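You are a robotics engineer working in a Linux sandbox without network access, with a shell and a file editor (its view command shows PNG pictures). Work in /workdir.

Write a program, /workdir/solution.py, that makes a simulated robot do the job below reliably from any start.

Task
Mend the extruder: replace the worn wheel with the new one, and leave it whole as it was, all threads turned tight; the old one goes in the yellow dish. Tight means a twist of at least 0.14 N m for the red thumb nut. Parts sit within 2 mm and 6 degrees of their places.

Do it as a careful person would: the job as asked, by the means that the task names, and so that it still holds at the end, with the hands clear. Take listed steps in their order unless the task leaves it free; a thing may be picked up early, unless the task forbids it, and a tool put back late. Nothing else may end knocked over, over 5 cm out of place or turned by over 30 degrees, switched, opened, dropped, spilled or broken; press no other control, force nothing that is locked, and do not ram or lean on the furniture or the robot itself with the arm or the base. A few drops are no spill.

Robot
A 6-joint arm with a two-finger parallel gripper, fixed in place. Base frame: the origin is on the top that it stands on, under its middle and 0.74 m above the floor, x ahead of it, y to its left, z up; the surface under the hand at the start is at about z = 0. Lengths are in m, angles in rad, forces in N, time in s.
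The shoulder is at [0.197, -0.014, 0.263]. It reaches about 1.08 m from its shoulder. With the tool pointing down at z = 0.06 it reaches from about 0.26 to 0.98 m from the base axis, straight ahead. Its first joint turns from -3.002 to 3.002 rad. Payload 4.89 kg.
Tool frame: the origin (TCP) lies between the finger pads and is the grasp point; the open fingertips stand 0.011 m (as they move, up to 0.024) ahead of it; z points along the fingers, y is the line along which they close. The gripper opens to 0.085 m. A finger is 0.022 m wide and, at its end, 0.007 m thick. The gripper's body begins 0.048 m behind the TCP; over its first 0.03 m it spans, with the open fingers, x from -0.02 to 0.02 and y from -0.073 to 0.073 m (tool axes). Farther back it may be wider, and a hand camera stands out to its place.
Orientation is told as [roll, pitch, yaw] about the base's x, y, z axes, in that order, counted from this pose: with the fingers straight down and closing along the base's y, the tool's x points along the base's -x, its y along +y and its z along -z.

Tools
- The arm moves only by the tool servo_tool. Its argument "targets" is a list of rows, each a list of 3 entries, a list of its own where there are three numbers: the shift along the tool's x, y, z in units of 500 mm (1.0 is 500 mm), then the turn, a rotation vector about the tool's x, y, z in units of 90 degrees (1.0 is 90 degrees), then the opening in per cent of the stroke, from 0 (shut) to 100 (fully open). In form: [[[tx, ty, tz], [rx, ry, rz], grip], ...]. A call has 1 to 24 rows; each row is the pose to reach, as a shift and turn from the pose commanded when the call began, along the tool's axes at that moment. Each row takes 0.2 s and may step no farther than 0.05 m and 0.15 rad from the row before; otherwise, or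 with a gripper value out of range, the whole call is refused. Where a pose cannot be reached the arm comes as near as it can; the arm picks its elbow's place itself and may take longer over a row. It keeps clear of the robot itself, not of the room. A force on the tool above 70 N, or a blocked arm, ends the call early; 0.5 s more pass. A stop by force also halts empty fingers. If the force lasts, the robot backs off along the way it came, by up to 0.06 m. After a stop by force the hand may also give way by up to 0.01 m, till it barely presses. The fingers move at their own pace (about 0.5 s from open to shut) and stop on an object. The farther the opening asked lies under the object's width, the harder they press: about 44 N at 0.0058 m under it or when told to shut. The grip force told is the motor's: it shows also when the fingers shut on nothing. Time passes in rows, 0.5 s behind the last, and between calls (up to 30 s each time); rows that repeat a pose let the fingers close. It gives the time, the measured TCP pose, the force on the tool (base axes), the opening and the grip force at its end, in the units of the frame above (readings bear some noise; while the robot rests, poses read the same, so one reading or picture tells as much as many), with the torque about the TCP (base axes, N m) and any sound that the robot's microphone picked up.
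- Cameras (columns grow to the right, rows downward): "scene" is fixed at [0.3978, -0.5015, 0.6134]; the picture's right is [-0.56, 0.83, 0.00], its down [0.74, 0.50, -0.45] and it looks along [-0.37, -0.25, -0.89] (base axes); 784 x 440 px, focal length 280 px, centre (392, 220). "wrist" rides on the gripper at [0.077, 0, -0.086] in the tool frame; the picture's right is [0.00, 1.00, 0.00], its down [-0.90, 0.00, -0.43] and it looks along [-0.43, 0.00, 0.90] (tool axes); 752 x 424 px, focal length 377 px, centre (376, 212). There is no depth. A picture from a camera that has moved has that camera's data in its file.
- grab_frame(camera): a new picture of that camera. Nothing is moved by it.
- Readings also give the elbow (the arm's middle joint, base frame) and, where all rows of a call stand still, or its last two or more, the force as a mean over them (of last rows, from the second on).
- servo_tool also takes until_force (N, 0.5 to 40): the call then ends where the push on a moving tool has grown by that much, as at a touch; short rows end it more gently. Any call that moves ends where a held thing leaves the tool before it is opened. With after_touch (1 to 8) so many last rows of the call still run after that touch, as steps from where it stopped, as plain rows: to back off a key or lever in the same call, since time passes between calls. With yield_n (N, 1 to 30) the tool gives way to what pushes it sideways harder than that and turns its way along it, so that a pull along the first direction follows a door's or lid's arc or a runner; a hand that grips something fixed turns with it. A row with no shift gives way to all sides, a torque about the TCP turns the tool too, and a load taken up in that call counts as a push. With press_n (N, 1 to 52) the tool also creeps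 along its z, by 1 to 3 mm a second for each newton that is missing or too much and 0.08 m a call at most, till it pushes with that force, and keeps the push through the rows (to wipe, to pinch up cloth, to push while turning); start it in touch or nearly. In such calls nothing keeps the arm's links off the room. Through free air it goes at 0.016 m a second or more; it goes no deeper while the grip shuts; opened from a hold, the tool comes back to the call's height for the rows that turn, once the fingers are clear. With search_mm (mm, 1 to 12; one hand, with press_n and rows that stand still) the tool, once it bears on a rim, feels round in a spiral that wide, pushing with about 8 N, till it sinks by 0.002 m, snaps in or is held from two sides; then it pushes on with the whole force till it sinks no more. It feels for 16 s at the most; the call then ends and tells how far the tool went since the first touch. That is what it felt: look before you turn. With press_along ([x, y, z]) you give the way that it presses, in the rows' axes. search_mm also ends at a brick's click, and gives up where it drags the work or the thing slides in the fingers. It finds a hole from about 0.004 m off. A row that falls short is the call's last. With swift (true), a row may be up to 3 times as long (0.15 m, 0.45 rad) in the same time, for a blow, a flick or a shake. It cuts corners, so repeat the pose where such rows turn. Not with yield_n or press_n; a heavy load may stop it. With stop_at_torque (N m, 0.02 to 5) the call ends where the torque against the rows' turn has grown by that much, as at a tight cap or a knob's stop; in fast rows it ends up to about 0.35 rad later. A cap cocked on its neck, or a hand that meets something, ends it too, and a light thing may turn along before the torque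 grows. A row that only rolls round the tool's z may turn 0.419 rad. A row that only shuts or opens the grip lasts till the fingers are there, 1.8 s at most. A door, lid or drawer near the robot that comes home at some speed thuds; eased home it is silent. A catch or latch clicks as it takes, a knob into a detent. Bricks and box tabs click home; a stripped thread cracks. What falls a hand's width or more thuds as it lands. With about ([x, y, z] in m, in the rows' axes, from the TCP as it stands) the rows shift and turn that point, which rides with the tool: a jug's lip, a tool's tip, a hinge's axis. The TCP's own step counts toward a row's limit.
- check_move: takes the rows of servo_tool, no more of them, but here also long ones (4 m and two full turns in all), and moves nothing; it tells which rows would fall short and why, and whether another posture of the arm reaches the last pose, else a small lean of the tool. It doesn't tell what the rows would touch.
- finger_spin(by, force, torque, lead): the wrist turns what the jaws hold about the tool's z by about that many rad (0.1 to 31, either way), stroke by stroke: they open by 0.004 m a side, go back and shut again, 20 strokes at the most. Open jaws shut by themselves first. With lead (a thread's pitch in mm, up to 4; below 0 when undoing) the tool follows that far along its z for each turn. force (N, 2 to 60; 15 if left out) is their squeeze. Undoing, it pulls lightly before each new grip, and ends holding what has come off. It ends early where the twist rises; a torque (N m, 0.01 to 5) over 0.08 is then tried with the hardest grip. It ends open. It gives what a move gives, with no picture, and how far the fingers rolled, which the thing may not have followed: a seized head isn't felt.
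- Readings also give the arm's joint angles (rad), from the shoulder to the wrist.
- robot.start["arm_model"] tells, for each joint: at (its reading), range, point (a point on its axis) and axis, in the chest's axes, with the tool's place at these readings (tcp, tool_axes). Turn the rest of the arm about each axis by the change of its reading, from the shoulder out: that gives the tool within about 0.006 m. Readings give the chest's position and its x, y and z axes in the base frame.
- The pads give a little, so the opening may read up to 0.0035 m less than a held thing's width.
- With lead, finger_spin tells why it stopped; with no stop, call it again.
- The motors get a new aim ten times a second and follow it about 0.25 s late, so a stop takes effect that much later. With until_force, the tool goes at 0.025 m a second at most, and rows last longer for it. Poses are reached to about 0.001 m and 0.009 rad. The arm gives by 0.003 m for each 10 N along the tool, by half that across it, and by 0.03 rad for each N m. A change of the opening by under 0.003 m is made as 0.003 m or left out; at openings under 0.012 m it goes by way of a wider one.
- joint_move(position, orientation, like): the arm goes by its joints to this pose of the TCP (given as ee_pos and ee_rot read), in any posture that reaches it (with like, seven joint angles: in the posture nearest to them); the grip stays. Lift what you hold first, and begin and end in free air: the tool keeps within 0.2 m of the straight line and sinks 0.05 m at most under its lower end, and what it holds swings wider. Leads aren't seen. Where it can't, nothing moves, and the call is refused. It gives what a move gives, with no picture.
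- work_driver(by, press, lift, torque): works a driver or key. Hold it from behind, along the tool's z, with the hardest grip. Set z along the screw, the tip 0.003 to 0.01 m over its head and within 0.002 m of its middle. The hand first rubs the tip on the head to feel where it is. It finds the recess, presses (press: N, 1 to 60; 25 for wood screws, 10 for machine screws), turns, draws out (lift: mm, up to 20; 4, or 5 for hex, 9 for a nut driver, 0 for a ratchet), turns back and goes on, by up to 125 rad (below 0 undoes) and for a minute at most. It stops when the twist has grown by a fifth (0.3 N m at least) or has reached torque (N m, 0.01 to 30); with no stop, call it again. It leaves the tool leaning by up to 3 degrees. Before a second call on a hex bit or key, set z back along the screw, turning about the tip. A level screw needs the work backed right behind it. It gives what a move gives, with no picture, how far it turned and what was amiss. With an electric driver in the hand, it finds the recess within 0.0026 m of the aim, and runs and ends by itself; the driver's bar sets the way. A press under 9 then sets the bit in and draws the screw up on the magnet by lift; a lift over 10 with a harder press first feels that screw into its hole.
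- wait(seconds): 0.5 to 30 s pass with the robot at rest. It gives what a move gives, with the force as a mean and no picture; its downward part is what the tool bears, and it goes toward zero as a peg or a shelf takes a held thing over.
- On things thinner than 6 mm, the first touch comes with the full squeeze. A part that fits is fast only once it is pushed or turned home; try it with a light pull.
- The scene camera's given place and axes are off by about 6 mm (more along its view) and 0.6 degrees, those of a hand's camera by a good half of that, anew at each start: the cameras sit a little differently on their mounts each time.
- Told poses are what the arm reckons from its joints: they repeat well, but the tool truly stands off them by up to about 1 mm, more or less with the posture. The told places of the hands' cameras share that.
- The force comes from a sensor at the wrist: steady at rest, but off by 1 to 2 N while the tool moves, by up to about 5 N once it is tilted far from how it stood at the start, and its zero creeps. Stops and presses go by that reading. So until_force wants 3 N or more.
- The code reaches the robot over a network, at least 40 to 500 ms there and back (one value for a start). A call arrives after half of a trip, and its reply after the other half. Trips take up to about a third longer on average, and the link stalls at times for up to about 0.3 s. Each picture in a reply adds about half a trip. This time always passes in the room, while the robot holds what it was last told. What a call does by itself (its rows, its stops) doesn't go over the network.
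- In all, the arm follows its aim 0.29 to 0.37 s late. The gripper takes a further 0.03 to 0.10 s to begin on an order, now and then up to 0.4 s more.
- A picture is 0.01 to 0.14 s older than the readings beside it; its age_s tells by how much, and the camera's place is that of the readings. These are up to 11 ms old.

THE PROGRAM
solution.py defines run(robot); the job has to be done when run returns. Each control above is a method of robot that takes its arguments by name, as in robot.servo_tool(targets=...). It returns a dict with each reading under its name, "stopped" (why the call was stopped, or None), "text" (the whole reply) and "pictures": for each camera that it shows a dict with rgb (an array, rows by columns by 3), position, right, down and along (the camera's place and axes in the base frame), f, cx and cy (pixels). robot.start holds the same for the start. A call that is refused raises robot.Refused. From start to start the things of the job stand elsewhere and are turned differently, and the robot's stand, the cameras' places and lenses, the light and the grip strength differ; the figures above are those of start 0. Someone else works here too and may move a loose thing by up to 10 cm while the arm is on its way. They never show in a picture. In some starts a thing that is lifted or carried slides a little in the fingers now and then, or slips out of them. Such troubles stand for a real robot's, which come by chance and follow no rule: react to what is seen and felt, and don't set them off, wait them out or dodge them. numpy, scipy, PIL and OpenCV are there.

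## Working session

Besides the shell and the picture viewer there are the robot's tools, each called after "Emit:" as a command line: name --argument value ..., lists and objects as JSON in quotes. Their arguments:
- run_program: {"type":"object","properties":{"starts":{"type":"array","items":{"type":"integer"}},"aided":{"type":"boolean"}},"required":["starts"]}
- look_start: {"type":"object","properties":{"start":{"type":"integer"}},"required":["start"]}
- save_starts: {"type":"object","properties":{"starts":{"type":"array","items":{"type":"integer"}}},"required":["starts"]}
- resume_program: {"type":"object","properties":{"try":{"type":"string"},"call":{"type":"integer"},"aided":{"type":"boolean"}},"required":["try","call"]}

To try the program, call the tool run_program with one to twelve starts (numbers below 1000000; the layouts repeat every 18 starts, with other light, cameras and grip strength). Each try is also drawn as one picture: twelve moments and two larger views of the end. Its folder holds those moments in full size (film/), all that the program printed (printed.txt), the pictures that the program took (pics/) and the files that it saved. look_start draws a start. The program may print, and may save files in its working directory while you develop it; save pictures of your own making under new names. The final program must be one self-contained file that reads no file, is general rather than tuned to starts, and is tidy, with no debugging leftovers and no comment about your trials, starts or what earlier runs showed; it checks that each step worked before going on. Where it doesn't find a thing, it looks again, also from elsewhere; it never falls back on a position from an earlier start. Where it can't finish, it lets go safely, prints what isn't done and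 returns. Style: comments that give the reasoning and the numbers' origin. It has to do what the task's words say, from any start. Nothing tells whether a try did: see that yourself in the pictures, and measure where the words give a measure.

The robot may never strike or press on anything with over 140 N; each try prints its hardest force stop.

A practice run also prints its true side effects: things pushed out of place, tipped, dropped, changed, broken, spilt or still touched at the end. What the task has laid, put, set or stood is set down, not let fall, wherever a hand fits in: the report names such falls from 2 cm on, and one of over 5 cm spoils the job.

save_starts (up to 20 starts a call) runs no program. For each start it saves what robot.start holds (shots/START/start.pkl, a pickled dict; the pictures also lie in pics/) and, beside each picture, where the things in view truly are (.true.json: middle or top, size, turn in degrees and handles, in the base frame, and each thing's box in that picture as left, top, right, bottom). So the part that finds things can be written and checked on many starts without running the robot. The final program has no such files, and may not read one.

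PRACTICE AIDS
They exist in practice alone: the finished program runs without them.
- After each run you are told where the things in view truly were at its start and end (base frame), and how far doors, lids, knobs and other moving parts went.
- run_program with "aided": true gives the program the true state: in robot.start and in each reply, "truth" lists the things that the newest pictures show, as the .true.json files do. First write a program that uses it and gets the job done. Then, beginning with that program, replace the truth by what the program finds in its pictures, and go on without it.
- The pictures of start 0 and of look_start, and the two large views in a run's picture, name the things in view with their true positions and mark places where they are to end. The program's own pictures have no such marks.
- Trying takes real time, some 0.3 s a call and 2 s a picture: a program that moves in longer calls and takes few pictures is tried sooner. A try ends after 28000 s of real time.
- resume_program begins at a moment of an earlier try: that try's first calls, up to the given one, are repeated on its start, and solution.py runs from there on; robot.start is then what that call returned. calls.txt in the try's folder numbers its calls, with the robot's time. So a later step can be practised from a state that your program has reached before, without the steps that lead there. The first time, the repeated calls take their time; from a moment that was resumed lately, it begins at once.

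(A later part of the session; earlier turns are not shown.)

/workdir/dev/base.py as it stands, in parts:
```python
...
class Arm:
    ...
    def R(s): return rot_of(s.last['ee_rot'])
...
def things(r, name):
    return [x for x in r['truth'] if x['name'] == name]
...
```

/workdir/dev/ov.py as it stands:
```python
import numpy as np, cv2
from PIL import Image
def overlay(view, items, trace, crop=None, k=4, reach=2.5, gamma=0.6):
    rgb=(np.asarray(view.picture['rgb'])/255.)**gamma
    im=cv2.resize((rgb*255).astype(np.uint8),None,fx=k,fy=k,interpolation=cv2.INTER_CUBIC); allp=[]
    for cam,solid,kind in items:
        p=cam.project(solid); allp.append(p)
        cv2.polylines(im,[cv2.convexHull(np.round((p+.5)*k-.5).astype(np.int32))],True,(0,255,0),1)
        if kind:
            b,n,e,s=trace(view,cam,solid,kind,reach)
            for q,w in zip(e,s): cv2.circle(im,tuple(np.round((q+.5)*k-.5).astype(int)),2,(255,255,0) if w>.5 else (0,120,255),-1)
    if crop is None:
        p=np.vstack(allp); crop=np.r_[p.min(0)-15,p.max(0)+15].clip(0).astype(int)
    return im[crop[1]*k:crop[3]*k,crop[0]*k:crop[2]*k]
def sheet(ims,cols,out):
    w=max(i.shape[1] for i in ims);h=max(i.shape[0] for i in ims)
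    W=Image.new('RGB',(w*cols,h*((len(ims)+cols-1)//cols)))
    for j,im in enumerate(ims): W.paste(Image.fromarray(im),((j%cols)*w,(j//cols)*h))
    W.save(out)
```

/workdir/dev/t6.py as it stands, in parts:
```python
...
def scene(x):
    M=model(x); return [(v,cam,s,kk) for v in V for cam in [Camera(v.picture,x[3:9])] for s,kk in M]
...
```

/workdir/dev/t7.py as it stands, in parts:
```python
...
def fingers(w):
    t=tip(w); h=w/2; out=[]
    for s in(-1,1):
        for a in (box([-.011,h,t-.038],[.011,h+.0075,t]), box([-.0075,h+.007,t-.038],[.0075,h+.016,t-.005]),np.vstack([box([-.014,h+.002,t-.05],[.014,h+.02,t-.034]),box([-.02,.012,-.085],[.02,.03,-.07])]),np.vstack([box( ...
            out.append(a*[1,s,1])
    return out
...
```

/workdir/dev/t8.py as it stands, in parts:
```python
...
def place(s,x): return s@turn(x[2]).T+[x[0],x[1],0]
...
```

```bash
cd /workdir; cat > src/p1_model.py <<'E'
"""Mend the extruder: nuts and cover off, worn wheel into the dish, new wheel on, cover and nuts back.

Everything is found in pictures by fitting the outlines of simple solids to edges. Each step is checked
by touch or by sight, and is tried again from what is seen if a part slips or has been moved.
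Lengths are in m, angles in rad. A pose is (x, y, z, yaw, pitch) of a thing's middle in the base frame.
"""
import itertools
from dataclasses import dataclass

import cv2
import numpy as np
from scipy import ndimage
from scipy.optimize import least_squares
from scipy.spatial.transform import Rotation

UP = np.array([0.0, 0.0, 1.0])
QUARTER = np.pi / 2


class Setback(Exception):
    """A step went wrong in a way that a fresh look and another try may mend."""


class Unfinished(Exception):
    """The job cannot go on."""


def wrap(angle):
    return (angle + np.pi) % (2 * np.pi) - np.pi


def turn(yaw, pitch=0.0):
    cy, sy, cp, sp = np.cos(yaw), np.sin(yaw), np.cos(pitch), np.sin(pitch)
    return np.array([[cy * cp, -sy, cy * sp], [sy * cp, cy, sy * sp], [-sp, 0.0, cp]])


def posed(points, pose):
    return np.asarray(points) @ turn(pose[3], pose[4]).T + pose[:3]


def box(low, high):
    return np.array(list(itertools.product(*zip(low, high))), float)


def prism(length, width, radius, low, high):
    """Corners of an upright prism on a rounded rectangle; a cylinder if the radius fills it."""
    angle = (np.arange(32) + 0.5) * np.pi / 16
    way = np.c_[np.cos(angle), np.sin(angle)]
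    rim = np.sign(way) * [length / 2 - radius, width / 2 - radius] + radius * way
    return np.vstack([np.c_[rim, np.full(len(rim), z)] for z in (low, high)])


def cylinder(radius, low, high):
    return prism(2 * radius, 2 * radius, radius, low, high)


# ---------------------------------------------------------------- the things and their measures

@dataclass(frozen=True, eq=False)
class Part:
    name: str
    colour: str           # the picture map in which it stands out
    length: float
    width: float          # across the jaws
    height: float
    solid: np.ndarray     # what makes its outline, about its middle
    bite: float = 0.0     # how far below its top the fingertips reach: all but 2 to 3 mm of its height

    @property
    def round(self):
        return self.length == self.width


# Sizes as the parts measure in calibrated pictures. Only the upper 10 mm of a nut are knurled;
# the narrow boss under them does not show in its outline.
NUT = Part('thumb nut', 'red', 0.022, 0.022, 0.013, cylinder(0.0107, -0.0033, 0.0065), 0.010)
NEW_WHEEL = Part('new wheel', 'brass', 0.018, 0.018, 0.016, cylinder(0.0089, -0.0073, 0.008), 0.013)
WORN_WHEEL = Part('worn wheel', 'dark', 0.018, 0.018, 0.016, NEW_WHEEL.solid, 0.013)
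COVER = Part('cover', 'dark', 0.100, 0.046, 0.009, box((-0.0499, -0.0229, -0.0045), (0.0499, 0.0229, 0.0045)), 0.007)
DISH = Part('dish', 'yellow', 0.090, 0.076, 0.020, prism(0.090, 0.076, 0.008, -0.010, 0.010))
BORE_RADIUS = 0.0027

# The extruder's frame: origin on the jig's plate under the shaft, x along the studs, away from the robot.
STUD_X = 0.038
THREAD_PITCH = 0.8                  # mm, M5
WHEEL_SEAT, SHAFT_TOP = 0.056, 0.081
COVER_SEAT, NUT_SEAT, STUD_TOP = 0.074, 0.083, 0.094
THREAD_START = 0.088                # a loose nut sinks this far over the stud's plain tip
EXTRUDER_TOP = NUT_SEAT + NUT.height
DECK = box((-0.0497, -0.0228, 0.0462), (0.0497, 0.0228, 0.0553))    # the orange plate
FITTING = np.array([0.011, 0.032, 0.0634])      # blue caps, on both sides, at the filament guides' end
FOOT_HALF, HEAD_HALF = (0.064, 0.049), (0.052, 0.036)   # the nest, and all that stands above it
PLATE_HALF, PLATE_SHIFT, PLATE_THICKNESS = (0.30, 0.12), 0.015, 0.009
DISH_FLOOR = 0.004
# The filament guides stand 5.5 mm from the shaft's cross line; pads of 22 mm pass them when set back by 7 mm.
WHEEL_AHEAD = 0.007

# The task asks for 0.14 N m; the margin covers the sensor's noise and the drag of the fingers.
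TIGHT, TIGHTEN_TO = 0.14, 0.25

# Heights of the TCP over the plate: carried parts clear the nuts by 14 mm at CARRY, the camera sees
# a hand's reach around at CLOSE and the whole plate at WIDE. SEARCH (base frame) is above all table things.
CARRY, CLOSE, WIDE, SEARCH = 0.137, 0.150, 0.300, 0.42
TRIES = 6


def fingertip(opening):
    """How far the fingertips stand below the TCP; they swing on an arc from 24 mm (shut) to 11 mm (open)."""
    return float(np.interp(opening, [0, 0.022, 0.034, 0.046, 0.060, 0.085], [0.0242, 0.024, 0.0231, 0.0215, 0.0187, 0.011]))


def finger_boxes(opening):
    """Pads, their backs, knuckles and links as (low, high) corners: x away from the camera, z up, from the TCP."""
    inner, tip = opening / 2, -fingertip(opening)
    side = [(0.011, inner, inner + 0.0075, 0.0, 0.038), (0.0075, inner, inner + 0.0155, 0.006, 0.038),
            (0.014, inner, inner + 0.018, 0.036, 0.070), (0.014, inner, inner + 0.038, 0.042, 0.070),
            (0.020, inner, min(inner + 0.055, 0.073), 0.055, 0.070)]
    return [((-half, s * near, tip + low), (half, s * far, tip + high)) for half, near, far, low, high in side for s in (-1, 1)]


# The gripper's body as the robot's description gives it, and the camera's housing around its given place.
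BODY_BOXES = [((-0.020, -0.073, 0.048), (0.020, 0.073, 0.078)), ((-0.105, -0.045, 0.065), (0.040, 0.045, 0.110))]

E
cat > src/p2_vision.py <<'E'

# ---------------------------------------------------------------- pictures

# Middle and half width of each colour's hue, in degrees. Hue stays put under shade and glare.
HUES = {'red': (-1, 9), 'orange': (19, 8), 'brass': (37, 11), 'yellow': (51, 15), 'blue': (215, 25)}


class Camera:
    """A pinhole camera at its told pose, corrected by its mount's error (shift and turn in its own axes)."""

    def __init__(self, picture, mount):
        told = np.array([picture['right'], picture['down'], picture['along']], float)
        self.position = np.array(picture['position']) + mount[:3] @ told
        self.axes = Rotation.from_rotvec(mount[3:]).as_matrix() @ told
        self.f, self.centre = picture['f'], np.array([picture['cx'], picture['cy']]) - 0.5

    def project(self, points):
        local = (points - self.position) @ self.axes.T
        return self.centre + self.f * local[..., :2] / np.maximum(local[..., 2:], 1e-3)

    def ray(self, pixel):
        return np.r_[(pixel - self.centre) / self.f, 1.0] @ self.axes


def sample(image, pixels, outside=0):
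    """The image between its pixels, at a list or a table of places."""
    table = np.clip(pixels, -9, 9999).astype(np.float32).reshape(len(pixels), -1, 2)
    values = cv2.remap(image, table[..., 0], table[..., 1], cv2.INTER_LINEAR, borderValue=outside)
    return values.reshape(pixels.shape[:-1] + image.shape[2:])


class View:
    """A picture with its camera, its colour maps and the region that the fingers hide."""

    def __init__(self, picture, mount, fingers=()):
        self.picture, self.camera, self.maps = picture, Camera(picture, mount), {}
        self.rgb = cv2.GaussianBlur(np.asarray(picture['rgb'], np.float32) / 255, (0, 0), 0.7)
        self.hidden = self.mask(fingers)
        self.hidden[:3] = self.hidden[-3:] = self.hidden[:, :3] = self.hidden[:, -3:] = 1

    def mask(self, solids):
        mask = np.zeros(self.rgb.shape[:2], np.uint8)
        for solid in solids:
            corners = np.round(self.camera.project(solid)).clip(-9999, 9999).astype(np.int32)
            cv2.fillConvexPoly(mask, cv2.convexHull(corners), 1)
        return mask

    def map(self, colour):
        """Higher where a pixel has that colour. 'dark' and 'steel' are logarithms, so only their steps count."""
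        if colour not in self.maps:
            hue, saturation, value = cv2.split(cv2.cvtColor(self.rgb, cv2.COLOR_RGB2HSV))
            # The 0.04 keeps the grain of nearly black pixels from counting as colour or contrast.
            vivid = np.clip((saturation * value / (value + 0.04) - 0.2) / 0.25, 0, 1)
            if colour in HUES:
                middle, half = HUES[colour]
                self.maps[colour] = vivid * np.clip((half - np.abs((hue - middle + 180) % 360 - 180)) / 4 + 0.5, 0, 1)
            else:
                self.maps[colour] = {'vivid': vivid, 'dark': -np.log(value + 0.04),
                                     'steel': np.log(self.rgb.min(axis=2) + 0.04)}[colour]
        return self.maps[colour]

    def share(self, colour, solid):
        """The mean of a colour map over what shows of a solid."""
        inside = (self.mask([solid]) > self.hidden)
        return float(self.map(colour)[inside].mean()) if inside.any() else 0.0

    def blobs(self, colour, z, smallest, largest):
        """Places of the patches of a colour that would have a diameter in that range at the height z."""
        mask = cv2.morphologyEx((self.map(colour) > 0.4).astype(np.uint8), cv2.MORPH_CLOSE, np.ones((3, 3), np.uint8))
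        places = []
        for contour in cv2.findContours(mask, cv2.RETR_EXTERNAL, cv2.CHAIN_APPROX_NONE)[0]:
            hull = cv2.convexHull(contour)
            moments = cv2.moments(hull)
            if moments['m00'] < 4:
                continue
            ray = self.camera.ray(np.array([moments['m10'], moments['m01']]) / moments['m00'])
            depth = (z - self.camera.position[2]) / min(ray[2], -1e-3)
            area = (moments['m00'] + cv2.arcLength(hull, True) / 2) / np.linalg.norm(ray)
            if smallest < 2 * np.sqrt(area / np.pi) * depth / self.camera.f < largest:
                places.append(self.camera.position + depth * ray)
        return places


def trace(view, camera, solid, colour, reach):
    """Look for a convex solid's edge within `reach` pixels of its outline.

    Returns points of the outline (as blends of the solid's corners), their outward normals, the edge
    found along each normal, and how clear it is, from 0 to 1. The colour map tells which edge is the
    solid's own; the steepest change of the picture tells exactly where it lies.
    """
    corners = camera.project(solid)
    first = cv2.convexHull(corners.astype(np.float32), returnPoints=False)[:, 0]
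    second = np.roll(first, -1)
    sides = corners[second] - corners[first]
    lengths = np.linalg.norm(sides, axis=1) + 1e-9
    ends = np.cumsum(lengths)
    along = np.linspace(0, ends[-1], int(np.clip(ends[-1] / 3, 24, 160)), endpoint=False)
    side, rows = np.searchsorted(ends, along, side='right'), np.arange(len(along))
    rest = (ends[side] - along) / lengths[side]
    blend = np.zeros((len(along), len(solid)))
    blend[rows, first[side]] = rest
    blend[rows, second[side]] += 1 - rest
    points = camera.project(blend @ solid)
    normals = sides[side][:, ::-1] * [1, -1] / lengths[side, None]

    # Samples lie half a pixel apart: the map's drop is taken over 4 pixels, the slope over one.
    steps = np.arange(-reach - 2, reach + 2.1, 0.5)
    lines = points[:, None] + normals[:, None] * steps[:, None]
    member, rgb, steps = sample(view.map(colour), lines), sample(view.rgb, lines), steps[4:-4]
    drop = np.clip(member[:, :-8] - member[:, 8:], 0, 0.6)
    slope = np.linalg.norm(rgb[:, 5:-3] - rgb[:, 3:-5], axis=2)
    level = 2 * np.linalg.norm(rgb, axis=2).mean(axis=1, keepdims=True) + 0.1
    score = drop * slope / level * (1 - 0.5 * (steps / reach) ** 2)
    best = score.argmax(axis=1).clip(1, len(steps) - 2)
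    before, peak, after = (slope[rows, best + k] for k in (-1, 0, 1))
    between = np.clip((after - before) / (2 * np.maximum(2 * peak - before - after, 1e-6)), -1, 1)
    edges = points + normals * (steps[best] + 0.5 * between)[:, None]
    clear = np.clip(score[rows, best] / 0.015, 0, 1) * (drop[rows, best] > 0.12)
    seen = (sample(view.hidden, points, 1) | sample(view.hidden, edges, 1)) == 0
    return blend[seen], normals[seen], edges[seen], clear[seen]


def fit(scene, guess, spread, reaches=(8, 4, 2.5)):
    """Adjust values till the outlines of scene(values), a list of (view, camera, solid, colour), lie on edges.

    `spread` is how far each value may be off; 0 holds it. Returns the values and, for each solid,
    the share of its visible outline that lies on a clear edge (nan where it is out of sight).
    """
    guess, spread = np.array(guess, float), np.array(spread, float)
    scale = np.diag(spread)[spread > 0]
    change = np.zeros(len(scale))

    def misses(trial):
        return [((camera.project(blend @ solid) - edges) * normals).sum(axis=1)
                for (_, camera, solid, _), (blend, normals, edges, _) in zip(scene(guess + trial @ scale), traces)]

    for reach in reaches:
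        traces = [trace(*item, reach) for item in scene(guess + change @ scale)]
        weight = np.sqrt(np.concatenate([clear for *_, clear in traces]))
        change = least_squares(lambda trial: np.r_[np.concatenate(misses(trial)) * weight, trial / 2],
                               change, loss='cauchy', f_scale=reach / 4, max_nfev=15).x
    matches = [np.mean((np.abs(miss) < 1.3) * clear) if len(miss) > 8 else np.nan
               for miss, (*_, clear) in zip(misses(change), traces)]
    return guess + change @ scale, np.array(matches)


def mean_match(matches):
    seen = matches[~np.isnan(matches)]
    return float(seen.mean()) if len(seen) else 0.0


def fit_solids(views, solids, pose, spread, reaches=(8, 4, 2.5)):
    """The pose of a rigid group of (solid, colour) in these views, and how well it matches."""
    pose, matches = fit(lambda p: [(view, view.camera, posed(solid, p), colour) for view in views for solid, colour in solids],
                        pose, spread, reaches)
    return pose, mean_match(matches)


ASSEMBLED = ([(NUT.solid + [end * STUD_X, 0, NUT_SEAT + NUT.height / 2], 'red') for end in (-1, 1)]
             + [(COVER.solid + (COVER_SEAT + COVER.height / 2) * UP, 'dark')])


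def nut_pairs(view):
    """Poses of the extruder that pairs of red patches, a stud spacing apart, would stand for."""
    level = PLATE_THICKNESS + NUT_SEAT + NUT.height / 2
    for a, b in itertools.combinations(view.blobs('red', level, 0.012, 0.036), 2):
        middle, gap = (a + b) / 2, b - a
        if abs(np.linalg.norm(gap) - 2 * STUD_X) < 0.012:
            gap *= np.sign(gap[:2] @ middle[:2])
            yield np.array([middle[0], middle[1], PLATE_THICKNESS, np.arctan2(gap[1], gap[0]), 0.0])


class Bench:
    """The jig and the table around it, seen from above on a grid in the extruder's frame."""

    CELL = 0.002
    X, Y = np.meshgrid(np.arange(-0.44, 0.44, CELL), np.arange(-0.28, 0.28, CELL), indexing='ij')

    def __init__(self, pose, facing):
        self.pose = pose
        self.past_edge = np.maximum(np.abs(self.X) - PLATE_HALF[0], np.abs(self.Y - facing * PLATE_SHIFT) - PLATE_HALF[1])
        self.extruder = posed(np.vstack([box((-x, -y, low), (x, y, high)) for (x, y), low, high in
                                         ((FOOT_HALF, 0, 0.012), (HEAD_HALF, 0.045, EXTRUDER_TOP))]), pose)

    def within(self, half):
        return (np.abs(self.X) < half[0]) & (np.abs(self.Y) < half[1])

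    def cells(self, points):
        local = (points - self.pose[:3]) @ turn(self.pose[3])
        index = np.round((local[..., :2] - [self.X[0, 0], self.Y[0, 0]]) / self.CELL).astype(int)
        return tuple(np.moveaxis(index.clip(0, np.array(self.X.shape) - 1), -1, 0))

    def points(self, height):
        return posed(np.dstack([self.X, self.Y, np.full(self.X.shape, height)]), self.pose)

    def flatten(self, view, image, height):
        """An image laid on the level plane at that height, and where the view shows that plane."""
        pixels = view.camera.project(self.points(height))
        hidden = view.hidden | view.mask([self.extruder] if height < WHEEL_SEAT else [])
        return sample(image, pixels), sample(hidden, pixels, 1) == 0

    def likely_poses(self, part, views, level, region, count=4):
        """Where in the region a patch of the part's shape and colour stands out most from its surroundings."""
        height = level + part.height / 2
        yaws = [0.0] if part.round else np.arange(12) * np.pi / 12
        x, y = np.meshgrid(*[np.arange(-38, 39) * self.CELL] * 2, indexing='ij')
        total, seen_by = np.zeros((2, len(yaws)) + self.X.shape)
        for view in views:
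            image, seen = self.flatten(view, view.map(part.colour), height)
            layers = np.dstack([image * seen, seen]).astype(np.float32)
            for k, yaw in enumerate(yaws):
                u, v = x * np.cos(yaw) + y * np.sin(yaw), y * np.cos(yaw) - x * np.sin(yaw)
                out = np.hypot(x, y) - part.width / 2 if part.round else np.maximum(abs(u) - part.length / 2, abs(v) - part.width / 2)
                # The ring keeps 5 mm off, since a slanting view draws a part out by about half its height.
                core, ring = (cv2.filter2D(layers, -1, kernel / kernel.sum(), borderType=cv2.BORDER_CONSTANT)
                              for kernel in (out < -0.001, (out > 0.005) & (out < 0.011)))
                enough = (core[..., 1] > 0.6) & (ring[..., 1] > 0.35)
                step = core[..., 0] / np.maximum(core[..., 1], 0.1) - ring[..., 0] / np.maximum(ring[..., 1], 0.1)
                total[k] += enough * np.tanh(step)
                seen_by[k] += enough
        score, poses = total / (seen_by + 0.2) * region, []
        while len(poses) < count and score.max() > 0.15:
            k, i, j = np.unravel_index(score.argmax(), score.shape)
            poses.append(np.r_[posed([self.X[i, j], self.Y[i, j], height], self.pose), self.pose[3] + yaws[k], 0.0])
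            score[:, np.hypot(self.X - self.X[i, j], self.Y - self.Y[i, j]) < 0.6 * part.width] = 0
        return poses

    def heights(self, views, ignore=None):
        """How high things may stand on each cell. Only what some view shows as plain and pale is bare."""
        bare = np.zeros(self.X.shape, bool)
        for view in views:
            # Shadows here are soft, so a band-pass tells the edges of things from them.
            dark = view.map('dark')
            busy = np.abs(cv2.GaussianBlur(dark, (0, 0), 1) - cv2.GaussianBlur(dark, (0, 0), 2.5)) > 0.035
            busy = ndimage.binary_fill_holes(cv2.dilate((busy & (view.hidden == 0)).astype(np.uint8), np.ones((3, 3), np.uint8)))
            plain = ~busy & (view.map('vivid') < 0.6) & (dark < np.median(dark) + 1.3)
            flat, seen = self.flatten(view, plain.astype(np.uint8), 0.0)
            bare |= seen & (flat > 0)
        # Loose things on the plate are lower than 30 mm; beside it a leaflet may rise at about 55 degrees.
        heights = np.where(bare, 0.0, np.maximum(0.030, 1.4 * self.past_edge))
        if ignore is not None:
            heights[ignore] = 0.0
        heights[self.within(FOOT_HALF)] = 0.030
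        heights[self.within(HEAD_HALF)] = EXTRUDER_TOP
        return heights

    def room(self, heights, boxes, places, yaws):
        """For each yaw and place (all at one height), the gap between these boxes and what stands as high as they."""
        gaps = np.full((len(yaws), len(places)), 1.0)
        for low, high in boxes:
            clear = heights < max(places[0][2] - self.pose[2] + low[2] - 0.004, 0.001)
            distance = (ndimage.distance_transform_edt(clear) - ndimage.distance_transform_edt(~clear)) * self.CELL
            x, y = (np.linspace(a, b, int(abs(b - a) / 0.008) + 2) for a, b in zip(low[:2], high[:2]))
            underside = np.array(list(itertools.product(x, y, [0.0])))
            for k, yaw in enumerate(yaws):
                gaps[k] = np.minimum(gaps[k], distance[self.cells(places[:, None] + underside @ turn(yaw).T)].min(axis=1))
        return gaps

E
cat > dev/lib.py <<'E'
import sys,pickle,glob,time,json
src=''.join(open(f).read() for f in sorted(glob.glob('/workdir/src/p*.py')))
exec(compile(src,'sol','exec'))
sys.path.insert(0,'/workdir/dev')
from ov import *
np.set_printoptions(suppress=True,linewidth=200)
L=lambda f: pickle.load(open(f,'rb'))
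def oldview(f,mount,w=None):
    d=L(f); w=d.get('width',.085) if w is None else w; R=Rotation.from_euler('xyz',d['ee_rot']).as_matrix()
    v=View(d,mount,[box(*b)@R.T+d['ee_pos'] for b in finger_boxes(w)]); v.d=d; return v
E
cat > dev/t9.py <<'E'
exec(open('/workdir/dev/lib.py').read())
ims=[]
for run in sorted(glob.glob('runs/014_start*')):
    x=L(run+'/cal.pk'); B=Bench(np.array([x[0],x[1],.009,x[2],0]),1); v=oldview(run+'/h2.pkl',x[3:]); T={t['name']:t for t in v.d['truth']}
    t=time.time(); H=B.heights([v]); o=run[-7:]
    for part in (NEW_WHEEL,DISH,NUT,WORN_WHEEL,COVER):
        o+=' | '+part.name
        for p in B.likely_poses(part,[v],0,B.past_edge<.01):
            q,m=fit_solids([v],[(part.solid,part.colour)],p,[.003,.003,0,0 if part.round else .1,0],(8,4,2.5))
            o+=' %.2f'%m+(' e%.1f'%(np.hypot(*(q[:2]-T[{'dish':'yellow dish'}.get(part.name,part.name)]['centre'][:2]))*1e3) if part in(NEW_WHEEL,DISH) else ' v%.1f'%v.share('vivid',posed(part.solid,q)))
    print(o,'%.1fs'%(time.time()-t))
    ims.append(cv2.cvtColor((np.clip(H/.1,0,1)*255).astype(np.uint8).T[::-1].copy(),cv2.COLOR_GRAY2RGB))
sheet(ims,4,'/tmp/m1.png')
E
python3 dev/t9.py
```

```text
start10 | new wheel 1.00 e1.2 0.40 e136.0 0.19 e81.6 0.17 e125.4 | dish 0.76 e2.5 0.13 e41.0 0.19 e47.4 0.11 e43.2 | thumb nut | worn wheel 0.21 v0.0 0.32 v0.0 0.25 v0.0 0.26 v0.0 | cover 0.35 v0.0 0.35 v0.0 0.35 v0.0 0.35 v0.0 0.9s
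start17 | new wheel 1.00 e0.4 0.33 e268.7 0.32 e287.6 0.21 e204.4 | dish 0.61 e2.2 0.16 e40.2 0.12 e43.9 0.15 e48.6 | thumb nut | worn wheel 0.62 v0.8 0.29 v0.0 0.38 v0.9 | cover 0.35 v0.0 0.34 v0.0 0.35 v0.0 0.8s
_start2 | new wheel 1.00 e0.4 0.33 e188.0 0.42 e206.9 0.40 e144.4 | dish 0.84 e1.4 0.22 e45.9 0.16 e40.0 | thumb nut | worn wheel 0.46 v0.8 0.27 v0.0 0.38 v0.9 0.38 v1.0 | cover 0.35 v0.0 0.35 v0.0 0.34 v0.0 0.8s
_start3 | new wheel 0.92 e0.8 0.50 e147.6 0.46 e186.0 0.25 e158.0 | dish 0.97 e1.8 0.10 e41.5 | thumb nut | worn wheel 0.39 v0.9 0.28 v0.0 0.62 v0.1 0.29 v0.0 | cover 0.23 v0.0 0.08 v0.2 0.8s
_start4 | new wheel 1.00 e1.2 0.29 e276.7 0.34 e343.4 0.43 e347.8 | dish 0.75 e1.6 0.15 e41.7 0.19 e50.3 0.13 e44.7 | thumb nut | worn wheel 1.00 v0.8 0.33 v0.9 1.00 v0.8 0.29 v0.0 | cover 1.0s
_start5 | new wheel 1.00 e0.4 0.50 e125.7 0.50 e34.2 0.33 e76.0 | dish 0.90 e1.7 0.14 e48.4 0.16 e36.6 0.11 e47.1 | thumb nut | worn wheel 0.37 v0.1 0.28 v0.0 0.38 v0.0 0.21 v0.0 | cover 0.11 v0.0 0.27 v0.0 0.35 v0.0 0.05 v0.0 0.9s
_start6 | new wheel 1.00 e1.2 0.43 e331.6 0.47 e262.1 0.36 e256.0 | dish 0.54 e2.9 0.15 e41.8 0.13 e51.5 | thumb nut | worn wheel 1.00 v0.7 1.00 v0.7 0.22 v0.0 0.33 v0.0 | cover 0.35 v0.0 0.35 v0.0 0.35 v0.0 0.8s
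_start8 | new wheel 0.38 e130.4 0.27 e151.2 1.00 e1.8 0.19 e143.3 | dish 0.78 e1.8 0.14 e42.1 0.15 e45.0 0.21 e50.8 | thumb nut | worn wheel 0.54 v0.8 0.25 v0.0 0.38 v0.9 | cover 0.35 v0.0 0.35 v0.0 0.28 v0.0 0.8s
```

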